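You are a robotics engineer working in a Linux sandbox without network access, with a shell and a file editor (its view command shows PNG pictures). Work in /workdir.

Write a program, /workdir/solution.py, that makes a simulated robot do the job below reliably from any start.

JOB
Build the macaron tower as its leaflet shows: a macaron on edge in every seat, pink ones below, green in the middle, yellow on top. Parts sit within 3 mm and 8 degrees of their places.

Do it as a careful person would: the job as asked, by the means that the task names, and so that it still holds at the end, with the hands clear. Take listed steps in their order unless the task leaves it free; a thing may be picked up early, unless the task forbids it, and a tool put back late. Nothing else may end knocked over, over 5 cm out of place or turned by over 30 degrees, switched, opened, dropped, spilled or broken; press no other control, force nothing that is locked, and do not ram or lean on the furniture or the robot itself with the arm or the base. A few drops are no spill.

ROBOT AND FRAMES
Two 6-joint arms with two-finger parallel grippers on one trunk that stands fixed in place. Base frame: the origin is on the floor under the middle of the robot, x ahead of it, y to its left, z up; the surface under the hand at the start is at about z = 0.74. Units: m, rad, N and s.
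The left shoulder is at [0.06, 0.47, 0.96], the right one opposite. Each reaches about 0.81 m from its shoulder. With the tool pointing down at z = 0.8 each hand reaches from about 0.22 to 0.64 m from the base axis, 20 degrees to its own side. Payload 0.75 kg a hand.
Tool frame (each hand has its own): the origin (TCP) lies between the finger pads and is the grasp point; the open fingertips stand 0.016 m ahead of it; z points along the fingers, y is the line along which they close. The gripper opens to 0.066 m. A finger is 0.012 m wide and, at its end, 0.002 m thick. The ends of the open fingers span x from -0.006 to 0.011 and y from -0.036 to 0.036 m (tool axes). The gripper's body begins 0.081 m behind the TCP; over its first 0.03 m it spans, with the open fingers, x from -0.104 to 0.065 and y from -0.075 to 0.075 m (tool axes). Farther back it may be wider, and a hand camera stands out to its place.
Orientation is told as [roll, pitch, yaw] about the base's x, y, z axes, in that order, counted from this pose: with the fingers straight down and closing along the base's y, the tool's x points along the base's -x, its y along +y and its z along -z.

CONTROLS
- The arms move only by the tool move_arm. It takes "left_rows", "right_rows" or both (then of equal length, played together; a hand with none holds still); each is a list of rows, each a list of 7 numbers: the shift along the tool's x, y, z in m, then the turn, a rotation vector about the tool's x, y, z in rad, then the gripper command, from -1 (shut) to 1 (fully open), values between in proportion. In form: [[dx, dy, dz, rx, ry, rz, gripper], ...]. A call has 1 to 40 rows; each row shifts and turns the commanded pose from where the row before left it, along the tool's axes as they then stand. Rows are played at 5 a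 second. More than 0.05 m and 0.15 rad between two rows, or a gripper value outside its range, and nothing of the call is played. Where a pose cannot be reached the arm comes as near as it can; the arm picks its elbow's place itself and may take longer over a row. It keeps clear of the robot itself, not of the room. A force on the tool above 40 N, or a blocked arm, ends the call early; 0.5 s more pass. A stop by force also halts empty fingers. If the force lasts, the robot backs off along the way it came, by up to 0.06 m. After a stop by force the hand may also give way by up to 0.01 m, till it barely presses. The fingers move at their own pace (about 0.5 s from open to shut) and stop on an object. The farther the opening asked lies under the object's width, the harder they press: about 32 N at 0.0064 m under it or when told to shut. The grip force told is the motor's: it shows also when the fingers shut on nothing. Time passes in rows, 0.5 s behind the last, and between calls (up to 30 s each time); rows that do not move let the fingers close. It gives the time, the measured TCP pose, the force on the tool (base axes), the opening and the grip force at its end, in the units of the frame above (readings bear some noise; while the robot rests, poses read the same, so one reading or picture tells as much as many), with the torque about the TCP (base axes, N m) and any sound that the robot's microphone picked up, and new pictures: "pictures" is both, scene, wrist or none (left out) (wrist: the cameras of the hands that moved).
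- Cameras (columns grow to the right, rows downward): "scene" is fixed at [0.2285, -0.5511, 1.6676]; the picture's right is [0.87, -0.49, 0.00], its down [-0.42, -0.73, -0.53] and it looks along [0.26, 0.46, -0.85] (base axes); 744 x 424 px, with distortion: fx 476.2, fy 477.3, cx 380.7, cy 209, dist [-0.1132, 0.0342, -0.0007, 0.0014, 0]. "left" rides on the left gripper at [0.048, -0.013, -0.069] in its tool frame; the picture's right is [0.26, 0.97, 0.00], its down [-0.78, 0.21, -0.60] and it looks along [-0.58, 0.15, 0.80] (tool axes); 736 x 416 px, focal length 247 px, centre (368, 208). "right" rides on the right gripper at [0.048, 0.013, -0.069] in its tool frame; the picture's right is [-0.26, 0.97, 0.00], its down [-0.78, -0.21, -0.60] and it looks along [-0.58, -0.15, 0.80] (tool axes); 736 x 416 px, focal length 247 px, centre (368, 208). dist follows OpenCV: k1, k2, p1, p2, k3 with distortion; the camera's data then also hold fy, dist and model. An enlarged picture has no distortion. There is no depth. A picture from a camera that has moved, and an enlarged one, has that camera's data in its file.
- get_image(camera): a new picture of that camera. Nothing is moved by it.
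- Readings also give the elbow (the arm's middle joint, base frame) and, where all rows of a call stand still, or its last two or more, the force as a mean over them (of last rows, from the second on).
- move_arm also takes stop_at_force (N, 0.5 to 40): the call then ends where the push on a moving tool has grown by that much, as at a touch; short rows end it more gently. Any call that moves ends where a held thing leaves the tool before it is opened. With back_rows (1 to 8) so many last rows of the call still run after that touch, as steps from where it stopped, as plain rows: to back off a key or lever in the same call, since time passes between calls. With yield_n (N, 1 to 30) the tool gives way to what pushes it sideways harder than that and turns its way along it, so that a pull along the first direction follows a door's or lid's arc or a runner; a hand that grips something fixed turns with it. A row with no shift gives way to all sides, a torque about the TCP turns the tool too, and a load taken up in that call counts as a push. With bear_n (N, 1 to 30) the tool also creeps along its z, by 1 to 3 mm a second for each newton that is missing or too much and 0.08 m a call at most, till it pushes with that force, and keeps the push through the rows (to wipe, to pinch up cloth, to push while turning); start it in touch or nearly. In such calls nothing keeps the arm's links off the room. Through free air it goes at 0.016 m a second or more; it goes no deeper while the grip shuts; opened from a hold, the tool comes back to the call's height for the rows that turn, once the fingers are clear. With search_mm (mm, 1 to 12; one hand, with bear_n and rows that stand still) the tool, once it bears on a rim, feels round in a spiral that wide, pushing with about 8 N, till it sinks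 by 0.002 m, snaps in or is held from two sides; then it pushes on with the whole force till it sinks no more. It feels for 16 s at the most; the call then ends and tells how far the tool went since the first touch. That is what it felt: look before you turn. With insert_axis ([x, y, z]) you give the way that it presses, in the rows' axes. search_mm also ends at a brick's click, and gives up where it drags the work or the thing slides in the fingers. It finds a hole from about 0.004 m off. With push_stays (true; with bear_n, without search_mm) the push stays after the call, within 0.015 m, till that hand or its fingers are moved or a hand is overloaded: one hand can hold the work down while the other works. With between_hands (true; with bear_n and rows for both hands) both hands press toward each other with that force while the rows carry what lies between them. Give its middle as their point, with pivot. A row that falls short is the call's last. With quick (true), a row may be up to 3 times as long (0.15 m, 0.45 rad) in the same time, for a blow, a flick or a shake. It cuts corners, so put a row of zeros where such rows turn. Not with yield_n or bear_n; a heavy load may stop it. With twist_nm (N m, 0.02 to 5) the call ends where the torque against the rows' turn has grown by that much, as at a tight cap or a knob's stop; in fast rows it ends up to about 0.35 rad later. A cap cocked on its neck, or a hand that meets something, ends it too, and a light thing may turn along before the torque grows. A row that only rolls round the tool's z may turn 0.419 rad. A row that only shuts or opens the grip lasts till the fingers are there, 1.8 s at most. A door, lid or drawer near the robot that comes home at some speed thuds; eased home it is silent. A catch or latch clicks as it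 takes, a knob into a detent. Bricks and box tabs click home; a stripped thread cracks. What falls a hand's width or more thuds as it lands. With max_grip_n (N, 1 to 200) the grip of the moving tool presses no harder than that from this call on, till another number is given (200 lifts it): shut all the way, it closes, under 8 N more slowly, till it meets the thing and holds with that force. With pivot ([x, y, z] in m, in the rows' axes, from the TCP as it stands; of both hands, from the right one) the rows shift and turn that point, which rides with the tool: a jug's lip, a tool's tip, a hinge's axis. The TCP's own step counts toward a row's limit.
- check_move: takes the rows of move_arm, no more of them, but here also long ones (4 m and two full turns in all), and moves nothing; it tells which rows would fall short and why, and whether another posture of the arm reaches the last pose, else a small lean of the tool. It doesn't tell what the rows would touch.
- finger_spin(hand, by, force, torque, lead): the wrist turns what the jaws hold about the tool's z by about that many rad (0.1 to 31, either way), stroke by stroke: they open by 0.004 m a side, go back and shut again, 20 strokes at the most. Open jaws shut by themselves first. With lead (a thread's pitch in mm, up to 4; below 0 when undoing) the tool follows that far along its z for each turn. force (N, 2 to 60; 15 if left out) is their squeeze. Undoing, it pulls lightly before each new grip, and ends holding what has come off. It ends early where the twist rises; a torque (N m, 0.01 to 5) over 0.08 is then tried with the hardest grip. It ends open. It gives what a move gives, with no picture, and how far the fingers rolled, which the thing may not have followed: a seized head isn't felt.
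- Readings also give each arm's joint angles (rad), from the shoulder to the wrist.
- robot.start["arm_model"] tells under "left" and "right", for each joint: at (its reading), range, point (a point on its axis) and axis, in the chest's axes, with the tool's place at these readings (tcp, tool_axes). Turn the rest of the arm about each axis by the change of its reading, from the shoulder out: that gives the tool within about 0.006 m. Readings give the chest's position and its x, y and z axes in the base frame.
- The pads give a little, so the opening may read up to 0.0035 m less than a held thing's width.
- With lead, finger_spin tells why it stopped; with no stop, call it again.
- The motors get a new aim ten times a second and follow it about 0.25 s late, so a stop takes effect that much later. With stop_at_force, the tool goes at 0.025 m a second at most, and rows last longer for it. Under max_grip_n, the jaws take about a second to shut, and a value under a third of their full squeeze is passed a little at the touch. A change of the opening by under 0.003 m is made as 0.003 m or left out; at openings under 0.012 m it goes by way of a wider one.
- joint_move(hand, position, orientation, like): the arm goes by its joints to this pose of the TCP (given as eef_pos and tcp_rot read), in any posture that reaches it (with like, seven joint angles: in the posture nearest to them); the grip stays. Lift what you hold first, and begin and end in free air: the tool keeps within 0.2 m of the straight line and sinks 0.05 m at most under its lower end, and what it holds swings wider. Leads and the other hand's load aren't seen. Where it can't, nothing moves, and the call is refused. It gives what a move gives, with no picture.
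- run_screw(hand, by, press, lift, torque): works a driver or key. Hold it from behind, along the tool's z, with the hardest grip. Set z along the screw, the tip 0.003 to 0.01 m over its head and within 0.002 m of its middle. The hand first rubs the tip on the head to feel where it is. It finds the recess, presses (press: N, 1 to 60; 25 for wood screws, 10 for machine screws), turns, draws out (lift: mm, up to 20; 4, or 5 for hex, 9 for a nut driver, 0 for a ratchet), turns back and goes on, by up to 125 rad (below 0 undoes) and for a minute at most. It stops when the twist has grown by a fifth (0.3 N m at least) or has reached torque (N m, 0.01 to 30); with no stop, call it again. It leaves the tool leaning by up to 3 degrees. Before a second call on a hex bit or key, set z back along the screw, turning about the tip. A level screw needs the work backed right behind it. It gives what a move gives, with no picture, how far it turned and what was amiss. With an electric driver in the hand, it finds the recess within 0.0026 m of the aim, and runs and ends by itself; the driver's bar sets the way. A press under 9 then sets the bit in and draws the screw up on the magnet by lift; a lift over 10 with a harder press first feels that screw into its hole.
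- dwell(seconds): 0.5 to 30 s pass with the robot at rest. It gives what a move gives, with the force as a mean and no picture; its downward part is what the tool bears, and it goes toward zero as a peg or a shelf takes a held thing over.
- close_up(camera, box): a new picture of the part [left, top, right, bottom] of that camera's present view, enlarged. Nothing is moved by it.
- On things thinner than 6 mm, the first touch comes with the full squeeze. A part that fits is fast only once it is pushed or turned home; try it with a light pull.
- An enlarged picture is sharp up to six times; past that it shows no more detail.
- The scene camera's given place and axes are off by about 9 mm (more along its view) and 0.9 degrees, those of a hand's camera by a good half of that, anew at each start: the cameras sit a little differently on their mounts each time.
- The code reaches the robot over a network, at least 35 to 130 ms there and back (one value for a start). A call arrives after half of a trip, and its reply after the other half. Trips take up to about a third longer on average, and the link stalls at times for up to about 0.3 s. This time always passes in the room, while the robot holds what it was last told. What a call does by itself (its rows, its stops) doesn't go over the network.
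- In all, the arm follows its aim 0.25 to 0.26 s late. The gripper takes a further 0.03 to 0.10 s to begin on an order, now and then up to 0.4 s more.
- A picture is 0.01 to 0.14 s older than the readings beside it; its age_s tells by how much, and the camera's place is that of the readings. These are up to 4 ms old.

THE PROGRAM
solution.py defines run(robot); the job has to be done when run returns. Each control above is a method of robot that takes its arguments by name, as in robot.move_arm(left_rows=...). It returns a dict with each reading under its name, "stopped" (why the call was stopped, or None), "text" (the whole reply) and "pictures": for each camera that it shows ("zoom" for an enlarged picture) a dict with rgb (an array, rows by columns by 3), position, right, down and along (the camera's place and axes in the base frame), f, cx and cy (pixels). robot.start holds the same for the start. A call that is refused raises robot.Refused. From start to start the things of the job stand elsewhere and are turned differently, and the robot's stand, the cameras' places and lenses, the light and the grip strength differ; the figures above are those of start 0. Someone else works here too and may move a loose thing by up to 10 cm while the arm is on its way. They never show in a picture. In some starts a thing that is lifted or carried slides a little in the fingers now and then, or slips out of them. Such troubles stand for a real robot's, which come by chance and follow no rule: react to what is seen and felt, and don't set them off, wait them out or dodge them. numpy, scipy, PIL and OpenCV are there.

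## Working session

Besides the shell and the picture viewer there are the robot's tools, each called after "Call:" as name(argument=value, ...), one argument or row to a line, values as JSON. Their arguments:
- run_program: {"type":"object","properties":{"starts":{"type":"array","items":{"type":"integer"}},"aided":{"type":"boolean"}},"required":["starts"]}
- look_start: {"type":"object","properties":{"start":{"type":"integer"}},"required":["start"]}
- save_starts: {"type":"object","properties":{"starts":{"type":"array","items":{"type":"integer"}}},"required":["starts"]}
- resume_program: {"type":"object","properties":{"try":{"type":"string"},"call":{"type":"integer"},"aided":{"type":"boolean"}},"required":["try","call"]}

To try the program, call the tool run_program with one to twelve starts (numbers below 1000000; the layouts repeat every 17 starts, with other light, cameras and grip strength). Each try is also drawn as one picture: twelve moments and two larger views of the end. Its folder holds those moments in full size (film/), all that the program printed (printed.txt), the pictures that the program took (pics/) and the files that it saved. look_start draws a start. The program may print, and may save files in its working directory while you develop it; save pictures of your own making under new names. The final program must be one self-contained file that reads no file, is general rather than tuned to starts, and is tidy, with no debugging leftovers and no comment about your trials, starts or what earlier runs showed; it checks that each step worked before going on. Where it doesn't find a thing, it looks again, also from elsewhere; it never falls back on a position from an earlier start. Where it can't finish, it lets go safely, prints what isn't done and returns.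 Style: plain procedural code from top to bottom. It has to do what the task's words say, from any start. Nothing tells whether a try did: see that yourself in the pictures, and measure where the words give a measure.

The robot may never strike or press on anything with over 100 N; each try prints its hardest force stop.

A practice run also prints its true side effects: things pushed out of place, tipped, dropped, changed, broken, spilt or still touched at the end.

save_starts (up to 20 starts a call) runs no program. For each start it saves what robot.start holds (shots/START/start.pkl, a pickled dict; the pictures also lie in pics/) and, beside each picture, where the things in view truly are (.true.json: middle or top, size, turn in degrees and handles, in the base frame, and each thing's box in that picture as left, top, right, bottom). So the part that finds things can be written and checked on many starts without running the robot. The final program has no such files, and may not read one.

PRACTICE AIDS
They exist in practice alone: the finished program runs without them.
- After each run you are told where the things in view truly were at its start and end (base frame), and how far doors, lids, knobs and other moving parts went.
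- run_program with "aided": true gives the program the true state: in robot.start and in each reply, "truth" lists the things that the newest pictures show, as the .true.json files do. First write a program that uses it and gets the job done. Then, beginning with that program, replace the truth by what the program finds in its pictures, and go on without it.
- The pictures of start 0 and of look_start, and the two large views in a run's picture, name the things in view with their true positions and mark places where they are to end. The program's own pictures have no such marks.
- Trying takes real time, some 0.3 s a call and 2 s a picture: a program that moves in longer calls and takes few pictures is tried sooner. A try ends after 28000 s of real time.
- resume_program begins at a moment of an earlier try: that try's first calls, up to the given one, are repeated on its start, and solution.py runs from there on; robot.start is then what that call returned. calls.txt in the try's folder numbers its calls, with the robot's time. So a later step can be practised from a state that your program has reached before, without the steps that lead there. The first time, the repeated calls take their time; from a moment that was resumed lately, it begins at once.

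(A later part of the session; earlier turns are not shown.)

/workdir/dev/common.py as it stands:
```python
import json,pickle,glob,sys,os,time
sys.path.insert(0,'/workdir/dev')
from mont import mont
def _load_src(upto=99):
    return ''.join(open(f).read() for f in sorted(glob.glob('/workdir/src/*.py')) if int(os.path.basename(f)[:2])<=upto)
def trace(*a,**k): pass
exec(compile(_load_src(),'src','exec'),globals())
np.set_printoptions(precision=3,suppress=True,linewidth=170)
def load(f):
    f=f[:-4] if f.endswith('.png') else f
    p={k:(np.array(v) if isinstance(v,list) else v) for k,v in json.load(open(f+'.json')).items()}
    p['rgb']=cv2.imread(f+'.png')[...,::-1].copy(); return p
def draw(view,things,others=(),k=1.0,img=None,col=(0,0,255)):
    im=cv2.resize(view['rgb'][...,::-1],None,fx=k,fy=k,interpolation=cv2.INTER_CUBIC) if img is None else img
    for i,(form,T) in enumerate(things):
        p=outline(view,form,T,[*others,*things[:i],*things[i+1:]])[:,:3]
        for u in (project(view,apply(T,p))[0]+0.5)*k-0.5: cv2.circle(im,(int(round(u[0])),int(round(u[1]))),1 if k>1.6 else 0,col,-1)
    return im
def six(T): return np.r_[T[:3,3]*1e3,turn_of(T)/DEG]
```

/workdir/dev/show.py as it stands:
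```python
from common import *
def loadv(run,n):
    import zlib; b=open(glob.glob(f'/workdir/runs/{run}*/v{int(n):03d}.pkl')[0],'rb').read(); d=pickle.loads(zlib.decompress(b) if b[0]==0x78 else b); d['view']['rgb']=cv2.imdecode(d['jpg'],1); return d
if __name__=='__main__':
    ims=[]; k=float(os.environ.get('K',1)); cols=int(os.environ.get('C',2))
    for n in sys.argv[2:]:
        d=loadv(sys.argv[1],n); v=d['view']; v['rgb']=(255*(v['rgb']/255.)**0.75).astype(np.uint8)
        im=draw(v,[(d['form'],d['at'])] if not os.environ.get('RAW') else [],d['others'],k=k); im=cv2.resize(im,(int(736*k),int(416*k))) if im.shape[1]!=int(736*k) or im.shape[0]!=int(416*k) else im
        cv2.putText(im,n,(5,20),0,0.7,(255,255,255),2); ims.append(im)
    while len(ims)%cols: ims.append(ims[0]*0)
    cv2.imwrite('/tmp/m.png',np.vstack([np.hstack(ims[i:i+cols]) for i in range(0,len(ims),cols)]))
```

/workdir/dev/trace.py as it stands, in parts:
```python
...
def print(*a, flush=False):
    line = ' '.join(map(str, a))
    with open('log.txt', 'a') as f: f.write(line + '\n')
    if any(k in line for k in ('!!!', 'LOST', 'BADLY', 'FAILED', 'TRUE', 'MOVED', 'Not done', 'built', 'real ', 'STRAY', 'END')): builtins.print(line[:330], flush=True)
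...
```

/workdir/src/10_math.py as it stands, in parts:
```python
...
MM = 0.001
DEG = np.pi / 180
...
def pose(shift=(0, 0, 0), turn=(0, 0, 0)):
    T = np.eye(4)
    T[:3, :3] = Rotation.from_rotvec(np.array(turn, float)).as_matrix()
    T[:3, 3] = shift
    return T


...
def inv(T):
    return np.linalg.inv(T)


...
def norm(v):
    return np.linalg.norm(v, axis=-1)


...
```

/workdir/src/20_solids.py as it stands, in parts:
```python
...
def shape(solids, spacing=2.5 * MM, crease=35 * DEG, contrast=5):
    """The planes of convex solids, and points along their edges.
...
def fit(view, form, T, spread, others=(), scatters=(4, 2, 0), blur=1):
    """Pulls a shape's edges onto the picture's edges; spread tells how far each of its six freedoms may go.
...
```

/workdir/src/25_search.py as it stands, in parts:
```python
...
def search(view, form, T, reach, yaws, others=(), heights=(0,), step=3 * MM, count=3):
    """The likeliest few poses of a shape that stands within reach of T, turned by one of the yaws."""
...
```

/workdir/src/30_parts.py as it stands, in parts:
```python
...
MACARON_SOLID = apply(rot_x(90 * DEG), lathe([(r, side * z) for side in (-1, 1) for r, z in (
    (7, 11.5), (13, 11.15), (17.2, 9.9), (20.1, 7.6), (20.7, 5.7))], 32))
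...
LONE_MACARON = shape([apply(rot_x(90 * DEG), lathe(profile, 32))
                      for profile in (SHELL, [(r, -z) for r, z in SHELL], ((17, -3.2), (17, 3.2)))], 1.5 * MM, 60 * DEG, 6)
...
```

View /tmp/m.png

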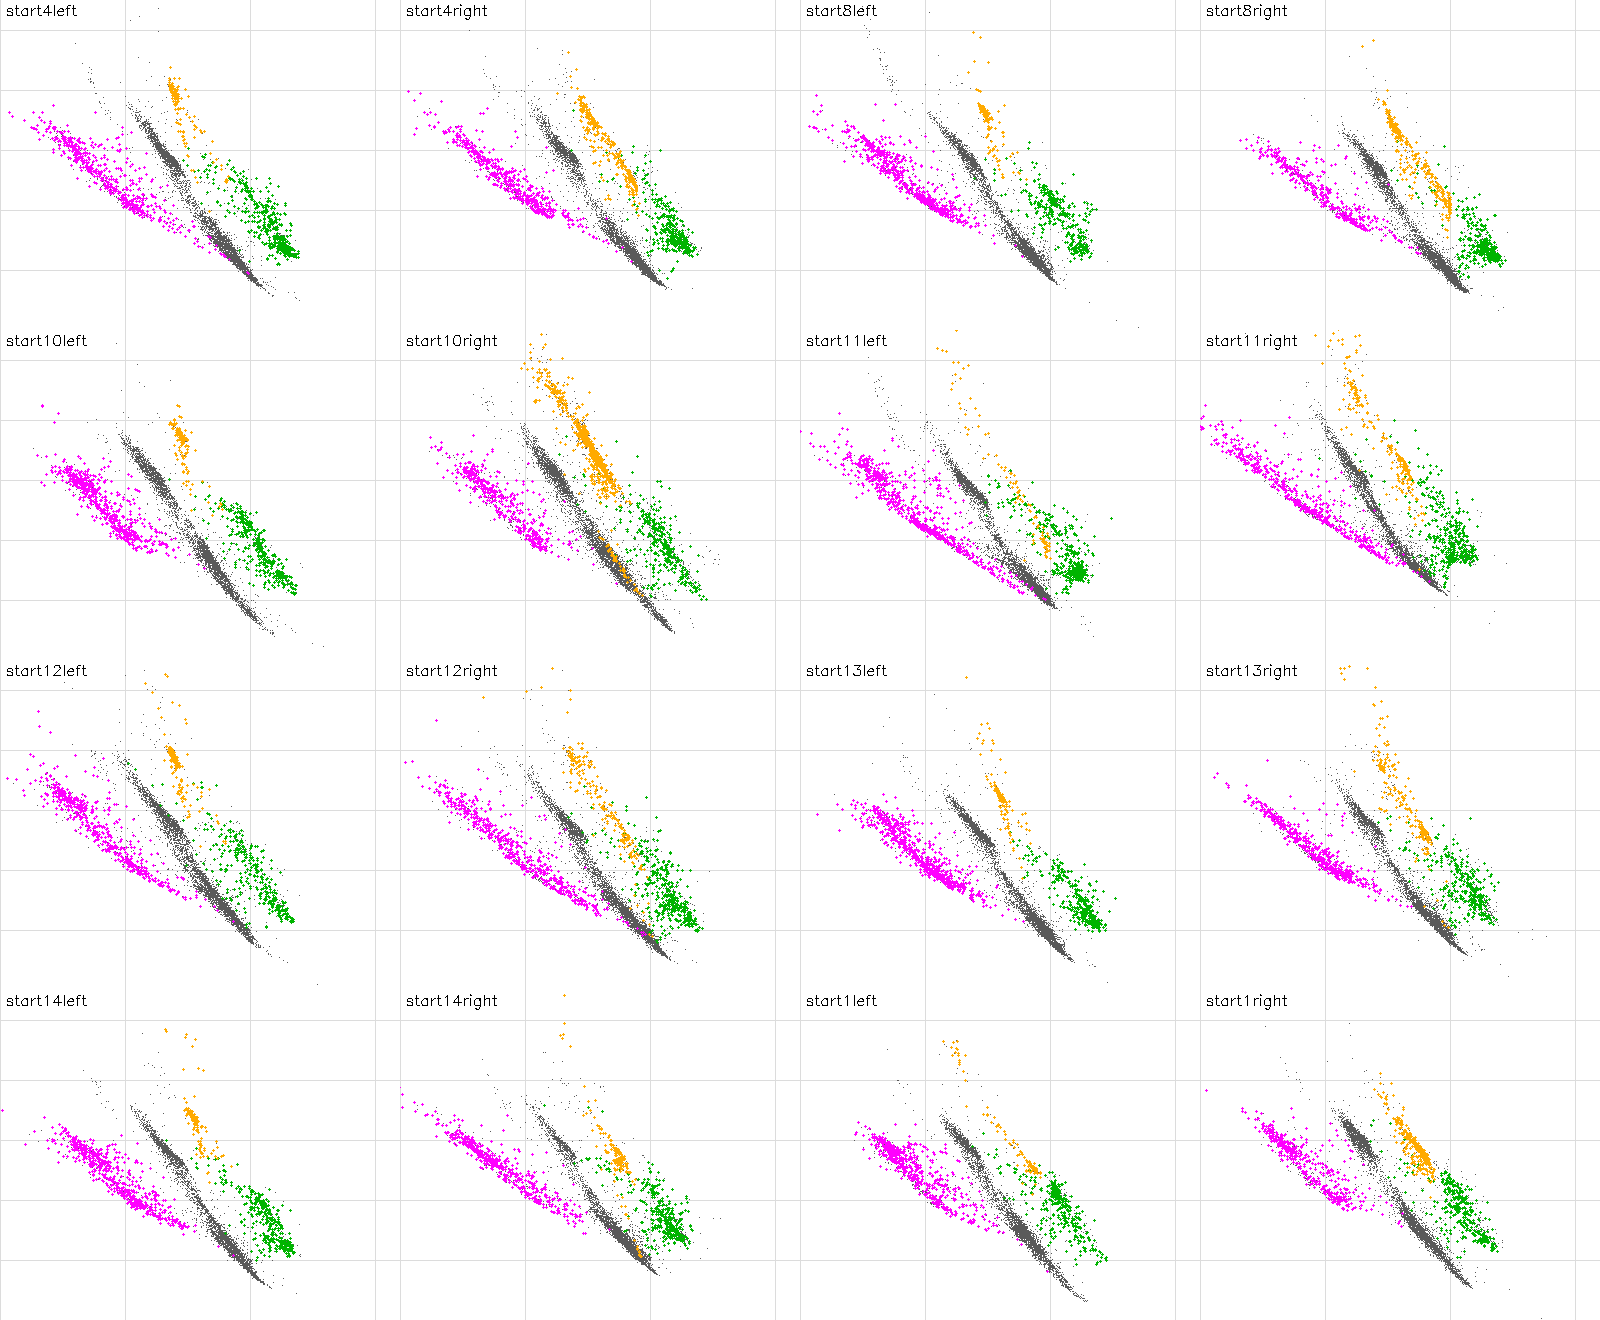

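```bash
cd /workdir && cat > /tmp/d.py <<'EOF'
import sys; sys.path.insert(0,'/workdir/dev')
from show import *
def cast(rgb):
    c=np.log(cv2.GaussianBlur(rgb.astype(np.float32),(0,0),0.8)+10)@np.array([-0.58,1,-0.42],np.float32)
    return c-np.median(c[rgb.sum(2)>150])
ims=[]
for r,s in (('9','right'),('14','right'),('15','left')):
    ims.append(load(sorted(glob.glob(f'/workdir/runs/022_start{r}/pics/*{s}.png'))[-1])['rgb'])
for r,n in (('022_start11',199),('022_start11',110),('022_start10',186),('022_start6',66),('022_start7',89)): ims.append(loadv(r,n)['view']['rgb'])
T=[np.hstack([im[...,::-1],np.repeat(np.clip(128+cast(im)*500,0,255).astype(np.uint8)[...,None],3,2)]) for im in ims]
cv2.imwrite('/tmp/m.png',cv2.resize(np.vstack([np.hstack(T[i:i+2]) for i in range(0,8,2)]),None,fx=0.66,fy=0.66,interpolation=cv2.INTER_AREA))
EOF
python3 /tmp/d.py
```

```text
(no output)
```

View /tmp/m.png

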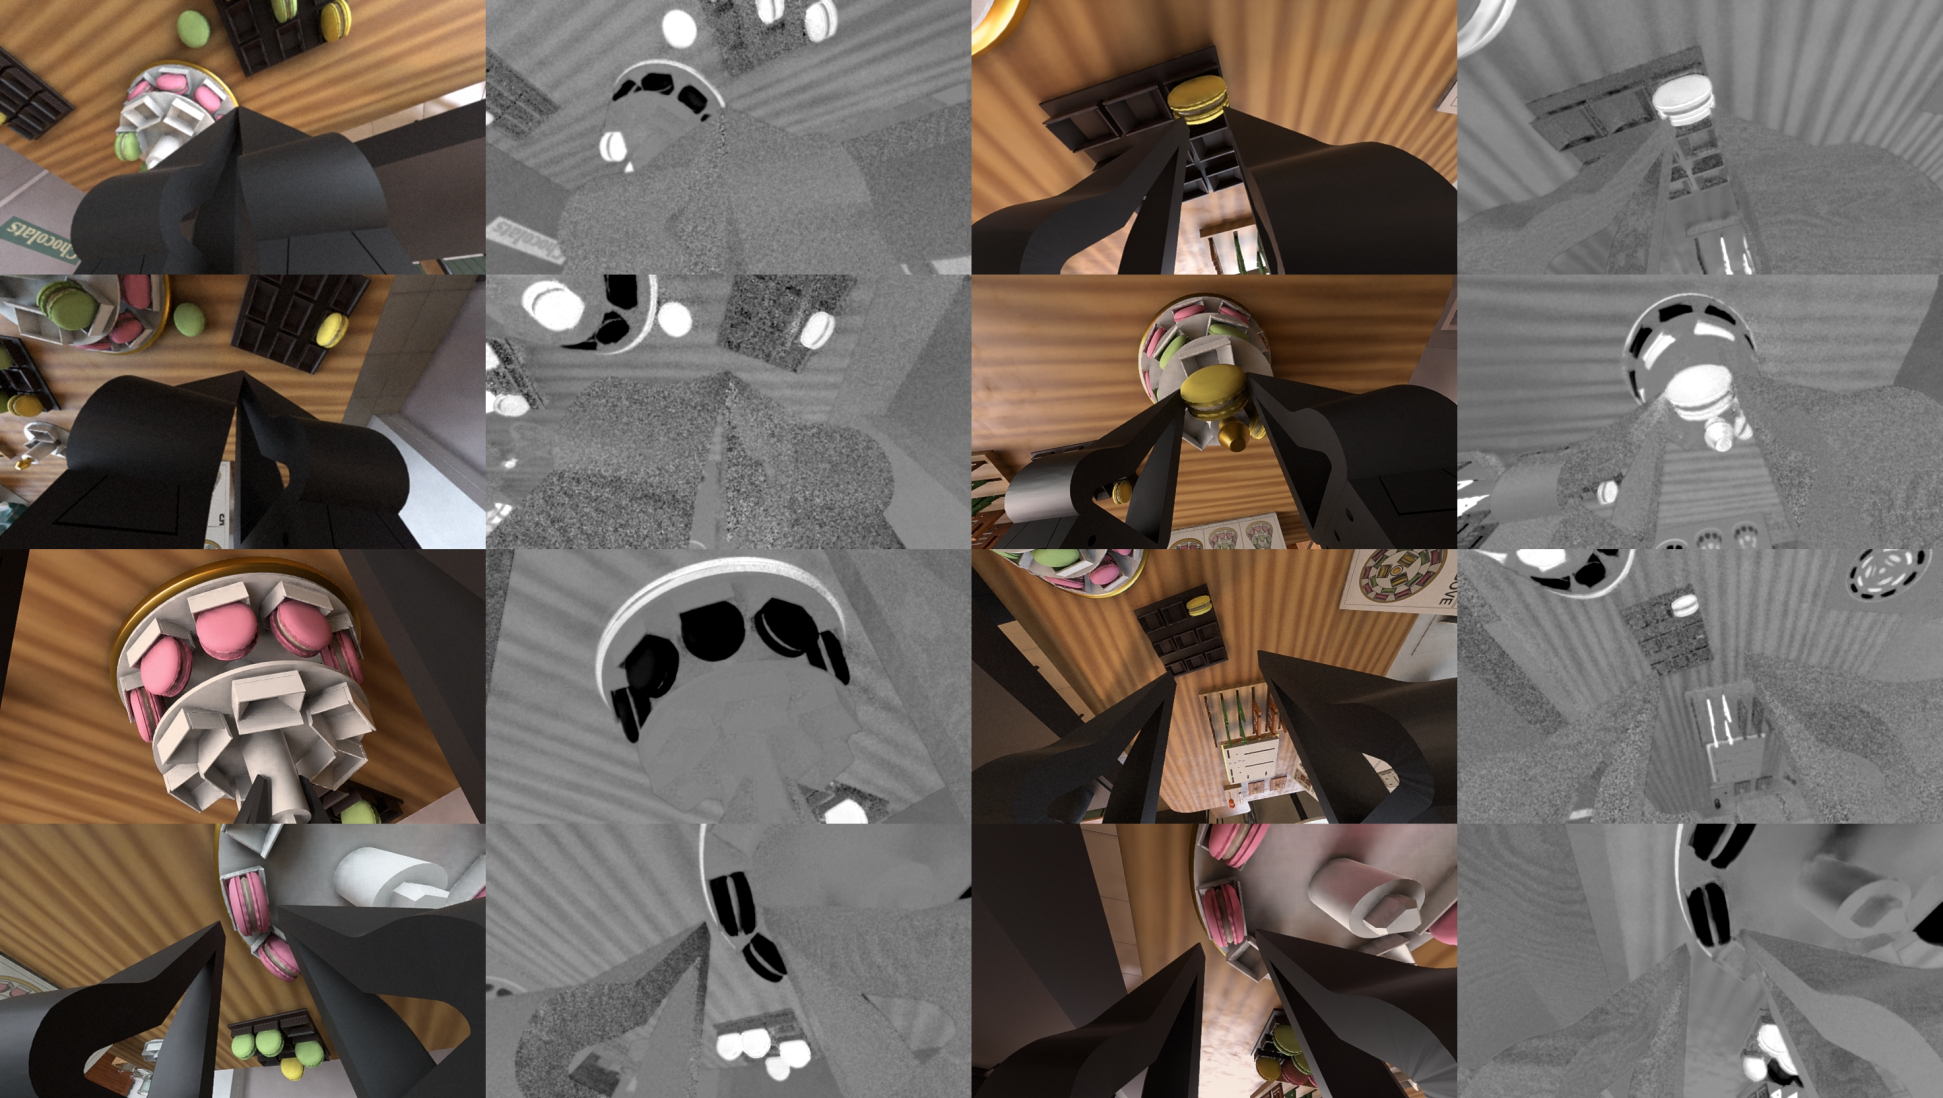

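```bash
cd /workdir && cat > dev/t_seat.py <<'EOF'
from show import *
import re,zlib
from multiprocessing import Pool
def P(l):
    m=re.search(r'\[([-\d. ]+)\|([-\d. ]+)\]',l); a=np.array((m[1]+m[2]).split(),float); return pose(a[:3]*MM,a[3:]*DEG)
J=[]
for r in sorted(glob.glob('/workdir/runs/022*')):
    for l in open(r+'/log.txt'):
        if '=====' in l: col=l.split()[3]
        if ' seated ' in l and not('start10' in r and 'v216' in l): J.append((r,l.split()[-1],P(l),col))
def castv(view,sign,lum,gain,top):
    rgb=view['rgb']; L=np.log(cv2.GaussianBlur(rgb.astype(np.float32),(0,0),0.6)+10)
    c=L@np.array([-0.58,1,-0.42],np.float32); c=np.clip(sign*(c-np.median(c[rgb.sum(2)>150])),0,top)*gain
    return {**view,'rgb':np.dstack([c,L.mean(2)*lum,c*0])}
def one(j):
    r,v,off,col=j; d=pickle.loads(zlib.decompress(open(f'{r}/{v}.pkl','rb').read())); view=d['view']; view['rgb']=cv2.imdecode(d['jpg'],1)
    S=d['at']@inv(off); out=[]; sign=-1 if col=='pink' else 1
    for vv,F in ((view,LONE_MACARON),(castv(view,sign,0,250,0.25),LONE_MACARON),(castv(view,sign,15,250,0.25),LONE_MACARON),(castv(view,sign,0,250,0.25),ONE),(castv(view,sign,0,250,1),LONE_MACARON)):
        T,s=fit(dict(vv),F,S,[0.003]*3+[0.08,1e-4,0.08],d['others'],(6,3,0))
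        shift,ray=(T-S)[:3,3],(T-view['pose'])[:3,3]; ray/=norm(ray); dep=shift@ray
        out.append([norm(shift-dep*ray)*1e3,dep*1e3,*six(inv(S)@T),s])
    return out
ONE=shape([MACARON_SOLID],1.5*MM,90*DEG,6)
if __name__=='__main__':
    R=np.array(Pool(2).map(one,J)); print(len(R))
    for k in range(R.shape[1]):
        print(k,'lateral',np.percentile(R[:,k,0],[50,95,100]).round(1),'depth',np.percentile(R[:,k,1],[0,5,50,95,100]).round(1),'turn',np.percentile(norm(R[:,k,5:8]),[50,95,100]).round(1),'score',np.percentile(R[:,k,8],[0,5,50]).round(2),'mean',R[:,k,2:8].mean(0).round(1),'sd',R[:,k,2:8].std(0).round(1))
EOF
time python3 dev/t_seat.py
```

```text
168
0 lateral [0.8 1.4 2. ] depth [-5.4 -4.  -0.2  1.4  3.6] turn [1.8 3.1 4. ] score [0.62 0.68 0.76] mean [ 0.3 -0.7  0.6 -0.1 -0.  -0. ] sd [0.8 0.4 1.5 1.8 0.  0.9]
1 lateral [1.  1.7 2.1] depth [-6.7 -4.  -1.3  2.6  7. ] turn [3.9 7.  9.8] score [0.32 0.37 0.46] mean [ 0.1 -0.9  0.9 -0.9 -0.  -0. ] sd [1.  0.7 2.  3.8 0.  1.6]
2 lateral [1.  1.7 2.1] depth [-7.1 -4.1 -1.3  2.5  7.2] turn [3.8 7.4 9.8] score [0.36 0.39 0.48] mean [ 0.1 -0.9  0.9 -0.9 -0.   0.1] sd [1.  0.7 2.1 3.8 0.  1.6]
3 lateral [1.2 1.7 2.3] depth [-11.7  -6.   -2.    1.5   4.1] turn [ 3.7  8.2 10.7] score [0.52 0.56 0.65] mean [ 0.2 -1.   1.9 -1.4  0.   0.2] sd [1.3 0.8 2.  4.  0.  1.4]
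4 lateral [1.1 1.8 2.8] depth [-7.2 -4.5 -0.8  3.5  8.7] turn [3.5 6.2 9.7] score [0.41 0.47 0.57] mean [ 0.1 -0.9  0.4 -0.8 -0.   0.2] sd [1.  0.7 2.3 3.5 0.  1.5]
real	1m15.546s
user	2m27.770s
sys	0m1.344s
```

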